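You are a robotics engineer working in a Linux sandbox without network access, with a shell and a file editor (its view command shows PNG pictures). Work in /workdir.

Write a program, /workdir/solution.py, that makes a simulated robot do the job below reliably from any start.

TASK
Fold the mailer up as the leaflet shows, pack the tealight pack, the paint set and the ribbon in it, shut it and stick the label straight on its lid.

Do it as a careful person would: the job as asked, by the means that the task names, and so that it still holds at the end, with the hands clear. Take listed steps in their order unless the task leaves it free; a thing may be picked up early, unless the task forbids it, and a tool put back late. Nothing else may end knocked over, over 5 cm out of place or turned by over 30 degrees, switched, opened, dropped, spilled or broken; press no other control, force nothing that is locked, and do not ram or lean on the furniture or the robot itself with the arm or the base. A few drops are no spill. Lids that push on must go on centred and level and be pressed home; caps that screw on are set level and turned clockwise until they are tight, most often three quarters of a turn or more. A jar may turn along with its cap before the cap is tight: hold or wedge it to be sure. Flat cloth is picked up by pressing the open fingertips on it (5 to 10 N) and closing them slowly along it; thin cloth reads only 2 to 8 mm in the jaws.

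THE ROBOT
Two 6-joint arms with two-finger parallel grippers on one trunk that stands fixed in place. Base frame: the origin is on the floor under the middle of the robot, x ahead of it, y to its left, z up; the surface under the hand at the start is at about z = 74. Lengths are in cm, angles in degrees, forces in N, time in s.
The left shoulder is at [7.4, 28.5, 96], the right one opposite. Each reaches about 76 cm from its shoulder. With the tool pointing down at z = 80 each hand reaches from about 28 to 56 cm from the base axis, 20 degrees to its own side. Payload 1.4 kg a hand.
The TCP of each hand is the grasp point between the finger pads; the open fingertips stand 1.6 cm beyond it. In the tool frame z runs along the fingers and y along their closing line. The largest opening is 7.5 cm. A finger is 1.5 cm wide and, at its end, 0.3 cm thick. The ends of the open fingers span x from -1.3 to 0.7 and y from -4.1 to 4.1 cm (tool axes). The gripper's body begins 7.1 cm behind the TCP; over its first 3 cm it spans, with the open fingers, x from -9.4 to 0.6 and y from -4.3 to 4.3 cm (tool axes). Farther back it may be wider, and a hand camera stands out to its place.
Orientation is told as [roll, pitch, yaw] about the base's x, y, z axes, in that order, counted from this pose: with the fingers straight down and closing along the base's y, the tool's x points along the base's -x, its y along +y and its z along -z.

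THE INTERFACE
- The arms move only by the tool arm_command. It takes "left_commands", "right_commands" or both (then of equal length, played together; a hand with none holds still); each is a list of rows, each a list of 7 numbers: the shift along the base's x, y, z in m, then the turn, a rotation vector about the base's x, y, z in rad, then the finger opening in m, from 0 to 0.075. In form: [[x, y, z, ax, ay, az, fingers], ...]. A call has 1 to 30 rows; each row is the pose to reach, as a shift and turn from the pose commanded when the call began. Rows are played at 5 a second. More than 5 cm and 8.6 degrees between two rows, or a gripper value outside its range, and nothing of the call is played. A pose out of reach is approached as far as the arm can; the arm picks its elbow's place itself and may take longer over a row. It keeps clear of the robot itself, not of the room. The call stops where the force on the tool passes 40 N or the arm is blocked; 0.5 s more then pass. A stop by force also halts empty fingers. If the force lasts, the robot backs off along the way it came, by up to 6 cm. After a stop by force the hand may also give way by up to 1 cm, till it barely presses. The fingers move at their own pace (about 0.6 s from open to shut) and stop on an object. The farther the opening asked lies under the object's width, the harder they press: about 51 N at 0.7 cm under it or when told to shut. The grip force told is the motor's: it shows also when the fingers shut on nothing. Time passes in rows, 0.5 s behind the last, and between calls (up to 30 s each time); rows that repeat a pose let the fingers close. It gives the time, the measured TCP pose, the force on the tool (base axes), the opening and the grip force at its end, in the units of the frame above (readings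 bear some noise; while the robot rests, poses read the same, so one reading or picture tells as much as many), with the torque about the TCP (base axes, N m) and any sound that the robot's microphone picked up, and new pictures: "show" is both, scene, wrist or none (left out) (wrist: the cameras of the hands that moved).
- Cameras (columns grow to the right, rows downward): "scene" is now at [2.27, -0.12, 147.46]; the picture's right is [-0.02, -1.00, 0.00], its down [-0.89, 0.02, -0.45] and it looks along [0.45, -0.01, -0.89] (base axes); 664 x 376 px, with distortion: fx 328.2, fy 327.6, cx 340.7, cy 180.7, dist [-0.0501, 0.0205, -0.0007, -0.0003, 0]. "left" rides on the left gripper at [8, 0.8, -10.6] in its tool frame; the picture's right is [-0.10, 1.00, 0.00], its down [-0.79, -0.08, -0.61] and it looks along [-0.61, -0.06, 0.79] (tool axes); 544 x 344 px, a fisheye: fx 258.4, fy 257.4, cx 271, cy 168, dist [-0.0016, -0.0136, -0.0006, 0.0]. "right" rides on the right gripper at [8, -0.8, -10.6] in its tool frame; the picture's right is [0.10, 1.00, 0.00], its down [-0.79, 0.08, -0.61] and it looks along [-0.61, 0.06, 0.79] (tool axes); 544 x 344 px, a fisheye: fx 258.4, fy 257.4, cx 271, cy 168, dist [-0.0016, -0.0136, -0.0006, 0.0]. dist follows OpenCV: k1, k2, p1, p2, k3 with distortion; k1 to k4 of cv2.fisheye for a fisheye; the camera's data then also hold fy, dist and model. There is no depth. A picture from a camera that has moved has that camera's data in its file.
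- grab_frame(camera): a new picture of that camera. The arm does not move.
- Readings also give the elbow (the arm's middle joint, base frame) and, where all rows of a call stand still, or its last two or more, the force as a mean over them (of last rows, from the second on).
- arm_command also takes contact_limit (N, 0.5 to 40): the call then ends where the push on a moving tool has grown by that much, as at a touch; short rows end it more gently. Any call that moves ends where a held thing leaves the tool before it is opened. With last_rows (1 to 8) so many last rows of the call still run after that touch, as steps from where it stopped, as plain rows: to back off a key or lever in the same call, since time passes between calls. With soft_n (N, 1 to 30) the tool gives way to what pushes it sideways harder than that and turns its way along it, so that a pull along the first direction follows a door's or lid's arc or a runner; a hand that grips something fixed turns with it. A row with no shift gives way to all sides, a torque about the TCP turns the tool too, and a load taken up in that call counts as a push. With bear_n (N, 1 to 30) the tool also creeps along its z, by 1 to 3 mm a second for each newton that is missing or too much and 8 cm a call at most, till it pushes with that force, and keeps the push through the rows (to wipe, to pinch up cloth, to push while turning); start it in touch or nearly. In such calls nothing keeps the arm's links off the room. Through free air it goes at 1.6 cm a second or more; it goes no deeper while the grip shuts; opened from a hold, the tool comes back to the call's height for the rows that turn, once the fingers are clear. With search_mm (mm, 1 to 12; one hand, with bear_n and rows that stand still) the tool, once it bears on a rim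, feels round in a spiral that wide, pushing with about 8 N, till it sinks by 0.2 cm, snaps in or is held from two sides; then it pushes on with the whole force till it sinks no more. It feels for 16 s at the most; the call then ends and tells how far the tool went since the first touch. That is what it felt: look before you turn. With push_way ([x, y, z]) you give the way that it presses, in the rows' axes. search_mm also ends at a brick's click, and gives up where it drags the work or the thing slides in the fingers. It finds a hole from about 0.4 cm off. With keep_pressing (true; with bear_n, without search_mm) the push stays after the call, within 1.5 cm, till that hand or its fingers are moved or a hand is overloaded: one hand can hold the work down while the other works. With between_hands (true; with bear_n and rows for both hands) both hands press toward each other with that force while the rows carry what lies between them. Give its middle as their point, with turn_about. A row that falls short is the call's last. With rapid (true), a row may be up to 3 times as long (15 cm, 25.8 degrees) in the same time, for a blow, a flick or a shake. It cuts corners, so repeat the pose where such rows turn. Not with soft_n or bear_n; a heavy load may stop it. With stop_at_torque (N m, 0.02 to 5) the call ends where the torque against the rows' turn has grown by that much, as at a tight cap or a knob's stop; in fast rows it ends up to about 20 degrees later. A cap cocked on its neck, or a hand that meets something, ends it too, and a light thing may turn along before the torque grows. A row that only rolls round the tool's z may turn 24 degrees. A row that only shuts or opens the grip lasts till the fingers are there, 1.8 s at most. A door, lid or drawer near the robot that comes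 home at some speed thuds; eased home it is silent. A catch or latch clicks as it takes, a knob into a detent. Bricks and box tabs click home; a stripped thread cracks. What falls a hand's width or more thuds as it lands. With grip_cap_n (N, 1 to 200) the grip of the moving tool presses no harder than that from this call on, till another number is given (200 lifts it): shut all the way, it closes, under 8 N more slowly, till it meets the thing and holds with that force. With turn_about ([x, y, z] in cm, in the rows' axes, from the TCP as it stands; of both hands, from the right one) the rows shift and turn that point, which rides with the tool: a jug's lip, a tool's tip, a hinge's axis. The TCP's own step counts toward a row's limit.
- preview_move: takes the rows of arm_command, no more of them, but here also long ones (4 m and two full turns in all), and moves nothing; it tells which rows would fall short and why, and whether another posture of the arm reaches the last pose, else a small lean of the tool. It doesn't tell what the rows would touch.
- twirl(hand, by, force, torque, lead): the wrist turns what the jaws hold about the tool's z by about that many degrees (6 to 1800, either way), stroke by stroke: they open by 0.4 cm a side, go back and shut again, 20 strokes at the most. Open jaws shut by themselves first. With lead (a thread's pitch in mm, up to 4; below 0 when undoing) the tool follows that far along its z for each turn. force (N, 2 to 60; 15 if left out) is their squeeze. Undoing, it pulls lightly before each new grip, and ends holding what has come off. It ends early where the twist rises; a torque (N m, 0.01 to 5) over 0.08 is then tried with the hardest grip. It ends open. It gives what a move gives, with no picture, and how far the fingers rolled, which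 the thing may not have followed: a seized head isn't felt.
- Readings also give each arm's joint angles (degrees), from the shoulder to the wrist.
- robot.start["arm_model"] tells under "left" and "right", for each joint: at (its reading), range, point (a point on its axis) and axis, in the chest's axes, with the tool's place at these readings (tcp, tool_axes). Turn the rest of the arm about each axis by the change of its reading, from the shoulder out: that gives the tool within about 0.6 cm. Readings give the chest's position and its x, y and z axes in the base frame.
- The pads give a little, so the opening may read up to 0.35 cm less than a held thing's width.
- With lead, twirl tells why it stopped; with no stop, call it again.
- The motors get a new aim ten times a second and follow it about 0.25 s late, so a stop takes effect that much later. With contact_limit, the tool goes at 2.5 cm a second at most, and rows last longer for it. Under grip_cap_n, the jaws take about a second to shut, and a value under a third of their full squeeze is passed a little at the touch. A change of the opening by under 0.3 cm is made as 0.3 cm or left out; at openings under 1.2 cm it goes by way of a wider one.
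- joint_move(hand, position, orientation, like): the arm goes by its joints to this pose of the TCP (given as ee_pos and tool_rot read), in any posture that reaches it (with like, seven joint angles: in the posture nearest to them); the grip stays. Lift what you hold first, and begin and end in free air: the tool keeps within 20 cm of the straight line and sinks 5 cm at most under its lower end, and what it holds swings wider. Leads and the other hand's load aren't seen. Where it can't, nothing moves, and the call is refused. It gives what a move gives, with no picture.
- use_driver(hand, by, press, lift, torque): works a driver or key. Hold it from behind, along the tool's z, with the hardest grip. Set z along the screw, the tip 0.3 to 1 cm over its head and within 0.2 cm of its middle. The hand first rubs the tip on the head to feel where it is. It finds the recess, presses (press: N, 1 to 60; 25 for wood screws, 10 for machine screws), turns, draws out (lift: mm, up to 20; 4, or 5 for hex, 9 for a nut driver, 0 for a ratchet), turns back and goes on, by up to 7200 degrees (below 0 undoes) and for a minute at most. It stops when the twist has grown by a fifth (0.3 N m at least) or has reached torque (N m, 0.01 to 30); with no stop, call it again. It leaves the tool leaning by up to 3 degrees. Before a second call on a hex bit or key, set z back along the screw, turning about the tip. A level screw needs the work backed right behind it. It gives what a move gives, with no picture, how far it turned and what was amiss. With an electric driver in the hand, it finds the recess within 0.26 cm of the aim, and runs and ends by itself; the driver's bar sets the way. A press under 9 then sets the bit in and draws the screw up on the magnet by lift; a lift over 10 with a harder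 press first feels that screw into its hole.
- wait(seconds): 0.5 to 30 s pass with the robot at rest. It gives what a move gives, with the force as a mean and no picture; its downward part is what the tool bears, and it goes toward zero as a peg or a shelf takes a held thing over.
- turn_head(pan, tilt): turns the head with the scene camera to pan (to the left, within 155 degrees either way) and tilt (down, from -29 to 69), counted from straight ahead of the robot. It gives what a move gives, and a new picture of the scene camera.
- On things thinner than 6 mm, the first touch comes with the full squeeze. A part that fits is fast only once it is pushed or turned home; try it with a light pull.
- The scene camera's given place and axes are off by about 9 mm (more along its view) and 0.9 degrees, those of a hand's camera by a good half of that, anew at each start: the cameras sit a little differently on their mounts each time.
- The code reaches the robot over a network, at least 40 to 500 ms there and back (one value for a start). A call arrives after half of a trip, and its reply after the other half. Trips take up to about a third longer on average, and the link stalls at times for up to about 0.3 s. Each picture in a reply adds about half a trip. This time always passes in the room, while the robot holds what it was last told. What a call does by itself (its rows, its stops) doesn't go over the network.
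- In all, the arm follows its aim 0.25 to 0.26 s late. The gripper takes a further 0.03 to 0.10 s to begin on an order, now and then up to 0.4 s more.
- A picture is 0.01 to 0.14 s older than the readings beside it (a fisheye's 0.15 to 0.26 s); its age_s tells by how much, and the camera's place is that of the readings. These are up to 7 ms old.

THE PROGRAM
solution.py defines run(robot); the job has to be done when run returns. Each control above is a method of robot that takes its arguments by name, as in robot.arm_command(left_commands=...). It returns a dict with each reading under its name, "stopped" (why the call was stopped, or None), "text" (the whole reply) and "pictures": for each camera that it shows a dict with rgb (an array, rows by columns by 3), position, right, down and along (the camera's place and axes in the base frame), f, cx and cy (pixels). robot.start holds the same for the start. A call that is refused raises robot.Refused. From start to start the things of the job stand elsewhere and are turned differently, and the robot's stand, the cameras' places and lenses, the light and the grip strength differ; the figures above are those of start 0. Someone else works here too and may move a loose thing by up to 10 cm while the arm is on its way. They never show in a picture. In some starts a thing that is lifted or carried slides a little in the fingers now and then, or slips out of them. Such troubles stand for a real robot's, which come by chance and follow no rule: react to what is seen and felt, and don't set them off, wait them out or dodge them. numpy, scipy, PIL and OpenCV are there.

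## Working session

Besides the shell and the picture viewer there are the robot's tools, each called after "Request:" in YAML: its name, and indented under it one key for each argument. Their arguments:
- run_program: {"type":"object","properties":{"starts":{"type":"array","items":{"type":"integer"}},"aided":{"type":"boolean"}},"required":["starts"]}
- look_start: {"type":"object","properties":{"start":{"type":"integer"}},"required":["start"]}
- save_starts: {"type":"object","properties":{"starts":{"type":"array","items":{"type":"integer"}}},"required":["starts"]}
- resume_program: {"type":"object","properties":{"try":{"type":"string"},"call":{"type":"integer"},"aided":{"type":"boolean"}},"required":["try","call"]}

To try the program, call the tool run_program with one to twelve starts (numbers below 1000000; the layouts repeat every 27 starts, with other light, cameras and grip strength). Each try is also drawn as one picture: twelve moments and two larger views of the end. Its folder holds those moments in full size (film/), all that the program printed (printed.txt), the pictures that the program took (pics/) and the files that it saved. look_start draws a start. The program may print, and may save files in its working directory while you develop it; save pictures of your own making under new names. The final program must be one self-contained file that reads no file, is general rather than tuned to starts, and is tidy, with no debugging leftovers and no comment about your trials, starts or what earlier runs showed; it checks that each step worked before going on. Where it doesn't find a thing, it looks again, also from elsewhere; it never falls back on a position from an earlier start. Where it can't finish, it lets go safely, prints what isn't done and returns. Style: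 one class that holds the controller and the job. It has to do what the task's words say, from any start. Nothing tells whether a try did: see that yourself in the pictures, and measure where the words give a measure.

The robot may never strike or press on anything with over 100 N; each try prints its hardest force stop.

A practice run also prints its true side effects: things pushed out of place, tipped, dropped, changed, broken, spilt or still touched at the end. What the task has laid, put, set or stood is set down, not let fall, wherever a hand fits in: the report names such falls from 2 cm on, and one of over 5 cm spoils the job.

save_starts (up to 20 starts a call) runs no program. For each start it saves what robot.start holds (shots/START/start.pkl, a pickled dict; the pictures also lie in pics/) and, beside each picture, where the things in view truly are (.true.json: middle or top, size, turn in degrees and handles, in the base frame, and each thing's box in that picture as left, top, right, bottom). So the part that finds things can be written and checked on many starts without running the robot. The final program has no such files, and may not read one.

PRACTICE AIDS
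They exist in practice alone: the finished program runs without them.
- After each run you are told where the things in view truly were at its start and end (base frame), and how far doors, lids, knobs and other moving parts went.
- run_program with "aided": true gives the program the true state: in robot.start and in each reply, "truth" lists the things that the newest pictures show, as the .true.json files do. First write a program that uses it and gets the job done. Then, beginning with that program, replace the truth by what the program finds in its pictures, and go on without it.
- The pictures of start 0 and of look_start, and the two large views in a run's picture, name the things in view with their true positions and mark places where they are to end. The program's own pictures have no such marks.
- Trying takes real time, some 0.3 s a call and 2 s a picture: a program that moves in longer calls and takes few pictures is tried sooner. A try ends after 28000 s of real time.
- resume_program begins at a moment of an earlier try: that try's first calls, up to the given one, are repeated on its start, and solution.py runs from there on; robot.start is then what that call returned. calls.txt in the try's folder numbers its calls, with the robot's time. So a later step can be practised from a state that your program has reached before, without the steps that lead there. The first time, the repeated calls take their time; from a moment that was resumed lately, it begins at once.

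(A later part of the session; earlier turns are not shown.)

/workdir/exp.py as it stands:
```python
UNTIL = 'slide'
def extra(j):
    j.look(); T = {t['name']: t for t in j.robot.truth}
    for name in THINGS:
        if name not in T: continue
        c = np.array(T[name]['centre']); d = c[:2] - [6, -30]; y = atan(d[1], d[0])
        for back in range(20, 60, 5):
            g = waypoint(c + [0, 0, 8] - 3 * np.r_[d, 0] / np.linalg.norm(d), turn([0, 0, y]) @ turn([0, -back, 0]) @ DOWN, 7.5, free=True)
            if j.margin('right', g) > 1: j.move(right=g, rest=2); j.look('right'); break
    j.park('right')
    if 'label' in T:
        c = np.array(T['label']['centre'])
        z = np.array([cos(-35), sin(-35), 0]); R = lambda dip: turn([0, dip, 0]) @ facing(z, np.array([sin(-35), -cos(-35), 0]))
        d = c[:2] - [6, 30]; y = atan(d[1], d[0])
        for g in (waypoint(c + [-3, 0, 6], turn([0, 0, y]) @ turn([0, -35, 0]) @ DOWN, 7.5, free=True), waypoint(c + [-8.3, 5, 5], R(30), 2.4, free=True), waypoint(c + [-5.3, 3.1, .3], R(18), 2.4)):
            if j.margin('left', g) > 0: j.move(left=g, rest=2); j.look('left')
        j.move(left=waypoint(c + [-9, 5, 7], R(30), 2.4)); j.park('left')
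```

```bash
cd /workdir; ls; wc -l src/*.py hook.py exp.py; cat src/1_head.py src/2_motion.py
```

```text
__pycache__
cal1.py
cal2.py
cal3.py
cal4.py
core.py
dev.py
dry.py
exp.py
exp_close.py
exp_ear.py
exp_label.py
exp_left.py
exp_lid.py
exp_pack.py
exp_roll.py
exp_side.py
exp_tuck.py
fit0.py
geo.py
hook.py
job.py
kin.py
lay.py
loc_test.py
mk.sh
mont.py
o.sh
off.py
old
opt.py
out.sh
pics
runs
shots
sn.py
snaps.py
solution.py
src
st
start0
t1.py
t2.py
t3.py
tips.py
tools.py
view
  134 src/1_head.py
  242 src/2_motion.py
  270 src/3_sight.py
  258 src/4_fold.py
   98 src/5_rest.py
   75 hook.py
   17 exp.py
 1094 total
"""Folds a roll-end mailer from its flat blank, packs three things in it, shuts it and labels its lid.

Lengths are in cm, angles in degrees and forces in N. The mailer's frame has its origin on the table under the middle
of the base panel, u toward the lid and v to the left. A waypoint is a dict with the fingertips' place (tip), the
tool's axes (rot), the opening (grip) and the force and torque that the soft arm is to exert there (push).
"""
import re
from types import SimpleNamespace

import cv2
import numpy as np
from scipy.ndimage import map_coordinates
from scipy.optimize import least_squares
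from scipy.spatial.transform import Rotation

HANDS = ("left", "right")
SIDE = {"left": 1, "right": -1}
OTHER = {"left": "right", "right": "left"}
UP = np.array([0.0, 0.0, 1.0])
TABLE = 74.0

JOINTS = [0, 1, 3, 4, 5, 6]
DOWN = np.diag([-1.0, 1.0, -1.0])
TIP = np.array([0.0, 0.0, 1.6])
WRIST = np.array([4.4, 0.0, 16.63])
UPPER_ARM, FOREARM = 26.4, np.hypot(6, 24.5)
TIP_CORNERS = np.array([[0.67, 3.95, 1.6], [0.67, -3.95, 1.6]])
FRICTION = np.array([0.17, 0.68, 0.45, 0.3, 0.35, 0.33])
STIFFNESS = np.array([80.0, 80.0, 80.0, 10.0, 10.0, 10.0])

CARD = 0.29
LID_TOP = 6.6
# Panels of the flat blank: parent, the way from the crease to the free edge, corners (the first lies on the crease).
PANELS = {
    "base": (None, None, [(-5.62, -9.82), (5.62, -9.82), (5.62, 9.82), (-5.62, 9.82)]),
    "front": ("base", (-1, 0), [(-5.62, -9.45), (-11.85, -9.45), (-11.85, 9.45), (-5.62, 9.45)]),
    "back": ("base", (1, 0), [(5.62, -9.45), (11.93, -9.45), (11.93, 9.45), (5.62, 9.45)]),
    "lid": ("back", (1, 0), [(11.93, -8.62), (22.95, -8.62), (22.95, 8.62), (11.93, 8.62)]),
    "tuck": ("lid", (1, 0), [(22.95, -8.2), (27, -8.2), (28.1, -7.6), (28.55, -6.4), (28.55, 6.4), (28.1, 7.6),
                             (27, 8.2), (22.95, 8.2)])}
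SIDE_PANELS = {
    "front_ear": ("front", [(-5.9, 9.45), (-5.9, 14.6), (-10.3, 14.6), (-11.6, 12.2), (-11.6, 9.45)]),
    "back_ear": ("back", [(5.9, 9.45), (5.9, 14.6), (10.3, 14.6), (11.7, 12.2), (11.7, 9.45)]),
    "wing": ("lid", [(12.2, 8.62), (13.2, 10.8), (15, 12.7), (17.5, 13.8), (20.5, 13.8), (22.6, 8.62)]),
    "outer": ("base", [(-5.65, 9.82), (-5.65, 16.14), (5.65, 16.14), (5.65, 9.82)]),
    "top": ("{}_outer", [(-5.5, 16.14), (-5.3, 16.83), (5.3, 16.83), (5.5, 16.14)]),
    "inner": ("{}_top", [(-5.3, 16.83), (-5.1, 22.9), (5.1, 22.9), (5.3, 16.83)])}
PANELS.update({f"{hand}_{name}": (parent.format(hand), (0, side), [(u, side * v) for u, v in corners])
               for hand, side in SIDE.items() for name, (parent, corners) in SIDE_PANELS.items()})
RIMS = {name: np.vstack([np.linspace(a, b, int(np.hypot(*np.subtract(b, a)) / 0.6) + 1, endpoint=False)
                         for a, b in zip(corners, np.roll(corners, -1, 0))])
        for name, (_, _, corners) in PANELS.items()}

# Things to pack: length, width and height, their place across the mailer and the tool's outward lean there.
THINGS = {"tealight pack": ((8.2, 4.2, 2.0), 5.8, 13), "paint set": ((8.8, 3.2, 2.0), -5.3, -10),
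          "ribbon": ((5.2, 5.2, 1.8), 0.1, 0)}
LABEL = np.array([6.6, 9.0])


def sin(angle):
    return np.sin(np.radians(angle))


def cos(angle):
    return np.cos(np.radians(angle))


def acos(value):
    return np.degrees(np.arccos(np.clip(value, -1, 1)))


def atan(y, x):
    return np.degrees(np.arctan2(y, x))


def turn(vector):
    """Rotation matrix of a rotation vector."""
    return cv2.Rodrigues(np.radians(np.asarray(vector, float)))[0]


def turn_of(matrix):
    """Rotation vector of a rotation matrix."""
    return Rotation.from_matrix(matrix).as_rotvec(degrees=True)


def rpy(roll, pitch, yaw):
    return turn([0, 0, yaw]) @ turn([0, pitch, 0]) @ turn([roll, 0, 0]) @ DOWN


def facing(z, x):
    """Tool axes with the fingers along z and the camera toward x."""
    x = x - z * (z @ x)
    x = x / np.linalg.norm(x)
    return np.array([x, np.cross(z, x), z]).T


def lean(hand, yaw, out, back):
    """Tool axes with the camera turned outward by yaw and the wrist leaning out and back toward the robot."""
    return turn([-SIDE[hand] * out, -back, 0]) @ turn([0, 0, -SIDE[hand] * yaw]) @ DOWN


def sideways(hand, out, back):
    """Tool axes of a hand that reaches in from its side, with the jaws closing along u tilted up by back."""
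    return turn([0, -back, 0]) @ lean(hand, 90, out, 0)


def waypoint(tip, rot, grip=0.0, push=(0, 0, 0), **more):
    return dict(tip=np.asarray(tip, float), rot=rot, grip=grip, push=push, **more)


def beside(goal, shift, **more):
    return {**goal, "tip": goal["tip"] + shift, "push": (0, 0, 0), **more}


def backed(goal, distance, **more):
    return beside(goal, -distance * goal["rot"][:, 2], **more)


def rolled(goal, angle, v):
    """The waypoint of a hand that tips the mailer over the line on the table at v."""
    spin = turn([-np.sign(v) * angle, 0, 0])
    return {**goal, "tip": spin @ (goal["tip"] - [0, v, 0]) + [0, v, 0], "rot": spin @ goal["rot"]}


class Job:
    def __init__(self, robot):
        self.robot = robot
        self.reply = robot.start
        self.arms = {hand: self.make_arm(hand) for hand in HANDS}
        self.scene_error = np.zeros(6)
        self.box = None
        self.angles = {}
        self.clicks = 0

    # ---------------------------------------------------------------- kinematics

    def make_arm(self, hand):
        side = SIDE[hand]
        arm = SimpleNamespace(
            hand=hand, limits=np.array(self.robot.start["arm_model"][hand]["range"])[JOINTS],
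            points=np.array([[6, 0, 91.9], [8, 0, 96], [8, 0, 122.4], [2, 0, 146.9], [2, 0, 154.29], [2, 0, 154.29]])
            + [0, 30 * side, 0], axes=np.array([[0, 0, -side], *[[0, 1, 0]] * 3, [-side, 0, 0], [0, 1, 0]], float),
            error=np.zeros(21), lag=np.array([-FRICTION, FRICTION]), way=np.zeros(6),
            grip=min(self.width(hand), 7.5), push=np.zeros(6), held_box=None, sent=self.read_pose(hand))
        arm.q = self.solve(arm, *arm.sent)[0]
        return arm

    @staticmethod
    def fk(arm, q):
        """TCP, tool axes, joint points and joint axes as the motors read them."""
        rot, shift, points, axes = np.eye(3), np.zeros(3), [], []
        for point, axis, angle in zip(arm.points, arm.axes, q):
            points.append(rot @ point + shift)
            axes.append(rot @ axis)
            rot = rot @ turn(axis * angle)
            shift = points[-1] - rot @ point
        rot = rot @ turn([90 * SIDE[arm.hand], 0, 0])
        return points[-1] + rot @ WRIST, rot, np.array(points), np.array(axes)

    @staticmethod
    def solve(arm, tcp, rot):
        """Joint readings for a pose of the TCP, and the reach that is left."""
        side, wrist = SIDE[arm.hand], tcp - rot @ WRIST - [6, 30 * SIDE[arm.hand], 96]
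        swing = atan(wrist[1], wrist[0])
        rot = turn([0, 0, -swing]) @ rot
        pitch, bend = atan(rot[0, 2], rot[2, 2]) % 360, acos(-side * rot[1, 2])
        out, up = np.hypot(*wrist[:2]) - 2 - 7.39 * sin(pitch), wrist[2] - 7.39 * cos(pitch)
        elbow = acos((out ** 2 + up ** 2 - UPPER_ARM ** 2 - FOREARM ** 2) / (2 * UPPER_ARM * FOREARM))
        shoulder = atan(out, up) - atan(FOREARM * sin(elbow), UPPER_ARM + FOREARM * cos(elbow))
        elbow += atan(6, 24.5)
        x = turn([side * bend, 0, 0]) @ turn([0, -pitch, 0]) @ rot[:, 0]
        return (np.array([-side * swing, shoulder, elbow, pitch - shoulder - elbow, bend, atan(-x[2], x[0])]),
                UPPER_ARM + FOREARM - np.hypot(out, up))

    def true_pose(self, arm, q, error=None):
        """Where the fingertips truly are at these joint readings."""
        error = arm.error if error is None else error
        tcp, rot = self.fk(arm, q + error[:6])[:2]
        mount = turn(error[9:12])
        rot = mount @ rot
        return arm.points[0] + mount @ (tcp - arm.points[0]) + error[6:9] + rot @ (TIP + error[18:21]), rot

    def ik(self, arm, tip, rot):
        """Joint readings that truly put the fingertips at this pose, and about how far it is within reach."""
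        error = arm.error
        mount = turn(error[9:12])
        tcp = arm.points[0] + mount.T @ (tip - rot @ (TIP + error[18:21]) - error[6:9] - arm.points[0])
        q, slack = self.solve(arm, tcp, mount.T @ rot)
        q -= error[:6]
        return q, min(slack, np.minimum(q - arm.limits[:, 0], arm.limits[:, 1] - q).min() / 4)

    def margin(self, hand, *goals):
        return min(self.ik(self.arms[hand], goal["tip"], goal["rot"])[1] for goal in goals)

    def read_pose(self, hand):
        return np.array(self.reply[hand + "_ee_pos"]), rpy(*self.reply[hand + "_tool_rot"])

    def read_joints(self, hand):
        return self.solve(self.arms[hand], *self.read_pose(hand))[0]

    def width(self, hand):
        return self.reply[hand + "_grip_width"]

    def where(self, hand):
        return self.true_pose(self.arms[hand], self.read_joints(hand))[0]

    def aim(self, hand):
        arm = self.arms[hand]
        return waypoint(*self.true_pose(arm, arm.q), arm.grip)

    # ---------------------------------------------------------------- motion

    def command_for(self, arm):
        """The row to command so that the soft joints come to arm.q and push with arm.push."""
        at, rot, points, axes = self.fk(arm, arm.q)
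        torque = np.cross(axes, (at + rot @ TIP - points) / 100) @ arm.push[:3] + axes @ arm.push[3:] / 100
        q = arm.q + arm.lag[0] + (arm.lag[1] - arm.lag[0]) * (arm.way + 1) / 2 + np.degrees(torque / STIFFNESS)
        return *self.fk(arm, np.clip(q, arm.limits[:, 0] + 0.5, arm.limits[:, 1] - 0.5))[:2], arm.grip

    def leg(self, arm, goal, step):
        """The rows that a waypoint needs, and the joint readings along a straight or (if free) a swung way to it."""
        tip, rot = self.true_pose(arm, arm.q)
        shift, spin = goal.get("tip", tip) - tip, turn_of(goal.get("rot", rot) @ rot.T)
        pace, first = goal.get("step", step), arm.q

        def straight(part):
            q, margin = self.ik(arm, tip + part * shift, turn(part * spin) @ rot)
            if margin < -0.5:
                raise RuntimeError(f"the {arm.hand} hand can't reach {np.round(tip + part * shift)}")
            return q

        last = straight(1)
        rows = max(goal.get("rows", 1), np.linalg.norm(shift) / pace, np.linalg.norm(spin) / min(6.0, 4 * pace))
        if goal.get("free"):
            return max(rows, abs(last - first).max() / 7), lambda part: first + part * (last - first)
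        return rows, straight

    def move(self, step=2.5, rest=1, frame=None, **paths):
        """Moves one or both hands through waypoints, in the base frame or in the one that frame gives for a hand."""
        options = {key: paths.pop(key) for key in list(paths) if key not in HANDS}
        paths = {hand: path if isinstance(path, list) else [path] for hand, path in paths.items()}
        rows, before = {hand: [] for hand in paths}, {hand: dict(vars(self.arms[hand])) for hand in paths}
        try:
            for index in range(max(map(len, paths.values()))):
                goals = {hand: path[index] if index < len(path) else {} for hand, path in paths.items()}
                self.add_rows(rows, {hand: self.placed(goal, frame(hand)) if frame else goal
                                     for hand, goal in goals.items()}, step)
        except RuntimeError:
            for hand, state in before.items():
                vars(self.arms[hand]).update(state)
            raise
        self.play({hand: poses + poses[-1:] * rest for hand, poses in rows.items()}, **options)

    def add_rows(self, rows, goals, step):
        legs, count = {}, 1
        for hand, goal in goals.items():
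            arm = self.arms[hand]
            needed, joints = self.leg(arm, goal, step)
            extra = np.r_[goal.get("push", arm.push), 0, 0, 0][:6] - arm.push
            legs[hand] = joints, arm.push, extra, arm.grip, goal.get("grip", arm.grip) - arm.grip
            count = max(count, needed, np.linalg.norm(extra[:3]) / 2.5)
        count = int(np.ceil(count - 0.01))
        for part in np.arange(1, count + 1) / count:
            for hand, (joints, push, extra, grip, wider) in legs.items():
                arm, q = self.arms[hand], joints(part)
                arm.way = np.clip(arm.way + (q - arm.q) / 0.1, -1, 1)
                arm.q, arm.push, arm.grip = q, push + part * extra, grip + part * wider
                rows[hand].append(self.command_for(arm))

    def play(self, rows, **options):
        while len(next(iter(rows.values()))):
            rows, commands = self.in_short_steps(rows), {}
            for hand, poses in rows.items():
                arm = self.arms[hand]
                origin, axes = arm.sent
                commands[hand + "_commands"] = [
                    [*((tcp - origin) / 100), *np.radians(turn_of(rot @ axes.T)), min(max(grip, 0), 7.5) / 100]
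                    for tcp, rot, grip in poses[:30]]
                arm.sent = poses[:30][-1][:2]
            self.reply = self.robot.arm_command(**commands, **options)
            self.clicks += sum(heard.count("click") for heard in re.findall("heard:.*", self.reply["text"]))
            stop, done = self.reply["stopped"], 30
            if stop or "short" in self.reply["text"]:
                for hand, arm in self.arms.items():
                    arm.sent = self.read_pose(hand)
                    rows.setdefault(hand, [self.command_for(arm)] * len(poses))
                if not stop or "left the tool" not in stop:
                    for hand, arm in self.arms.items():
                        arm.q, arm.push = self.read_joints(hand), np.zeros(6)
                    raise RuntimeError(f"a move was cut short: {stop or 'out of reach'}")
                done = max(int(re.search(r"row (\d+)", stop).group(1)) - 1, 0)
            rows = {hand: poses[done:] for hand, poses in rows.items()}

    def in_short_steps(self, rows):
        """Puts further rows between those that lie farther apart than a row can go."""
        last, short = {hand: self.arms[hand].sent for hand in rows}, {hand: [] for hand in rows}
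        for poses in zip(*rows.values()):
            steps = [(tcp - last[hand][0], turn_of(rot @ last[hand][1].T)) for hand, (tcp, rot, _) in zip(rows, poses)]
            count = 1 + int(max(max(np.linalg.norm(shift) / 4.8, np.linalg.norm(spin) / 8.2) for shift, spin in steps))
            for hand, (shift, spin), pose in zip(rows, steps, poses):
                short[hand] += [(last[hand][0] + shift * part, turn(spin * part) @ last[hand][1], pose[2])
                                for part in np.arange(1, count + 1) / count]
                last[hand] = pose
        return short

    def settle(self, hand):
        """In free air: learns how far each joint trails and takes out what is left of the miss."""
        arm = self.arms[hand]
        for _ in range(3):
            if np.linalg.norm(self.where(hand) - self.aim(hand)["tip"]) < 0.1:
                return
            for joint, miss in enumerate(arm.q - self.read_joints(hand)):
                if abs(arm.way[joint]) == 1 and abs(miss) < 1.5:
                    arm.lag[int(arm.way[joint] > 0), joint] += miss
                if abs(miss) > 0.06:
                    arm.way[joint] = np.sign(miss)
            self.play({hand: [self.command_for(arm)] * 2})

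    def park(self, *hands):
        self.move(step=4, **{hand: waypoint([30, 42 * SIDE[hand], 96], DOWN, 7.5, free=True) for hand in hands})

    # ---------------------------------------------------------------- the mailer's frame

    @staticmethod
    def at(points, box):
        """Base-frame place of points in the frame that stands on the table at box (x, y, yaw)."""
        return np.asarray(points, float) @ turn([0, 0, box[2]]).T + [box[0], box[1], TABLE]

    def local(self, points):
        return (np.asarray(points, float) - [*self.box[:2], TABLE]) @ turn([0, 0, self.box[2]])

    def placed(self, goal, box):
        spin, goal = turn([0, 0, box[2]]), dict(goal)
        if "tip" in goal:
            goal["tip"], goal["rot"] = self.at(goal["tip"], box), spin @ goal["rot"]
        if "push" in goal:
            goal["push"] = (np.reshape(goal["push"], (-1, 3)) @ spin.T).ravel()
        return goal

    def box_for(self, hand):
        """The mailer's place; a hand that holds it keeps the one that it took hold in or has carried it to."""
        held = self.arms[hand].held_box
        return self.box if held is None else held

    def work(self, hand=None, path=None, **more):
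        """Moves through waypoints in the mailer's frame."""
        self.move(frame=self.box_for, **({hand: path} if hand else {}), **more)

    def drive(self, hand, goal, tolerance=0.5, **more):
        """Goes to a waypoint against a crease, and pushes the harder the farther it falls short."""
        self.work(hand, goal, **more)
        arm = self.arms[hand]
        way = arm.push[:3] / np.linalg.norm(arm.push[:3])
        for _ in range(4):
            miss = (self.aim(hand)["tip"] - self.where(hand)) @ way
            if miss < tolerance:
                return
            self.move(**{hand: dict(push=arm.push[:3] + way * min(1.3 * miss, 2.5))})

    @staticmethod
    def folded(name, points, angles):
        """Mailer-frame place of points of a panel, given as in the flat blank with their height over its middle."""
        points = np.asarray(points, float)
        while name != "base":
            parent, (du, dv), corners = PANELS[name]
            if angles.get(name):
                crease = np.r_[corners[0], 0]
                points = (points - crease) @ turn(np.array([dv, -du, 0]) * angles[name]).T + crease
            name = parent
        return points + [0, 0, CARD / 2]

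    def poke(self, name, u, v, angles, rot, gap, force=0.0, grip=0.0, finger=0, **more):
        """The waypoint where the fingertips, or one of them, push the outside of a panel folded to these angles."""
        point, ahead = self.folded(name, [(u, v, -gap), (u, v, 1 - gap)], angles)
        return waypoint(point + finger * rot[:, 1] * grip / 2, rot, grip, force * (ahead - point), **more)
```

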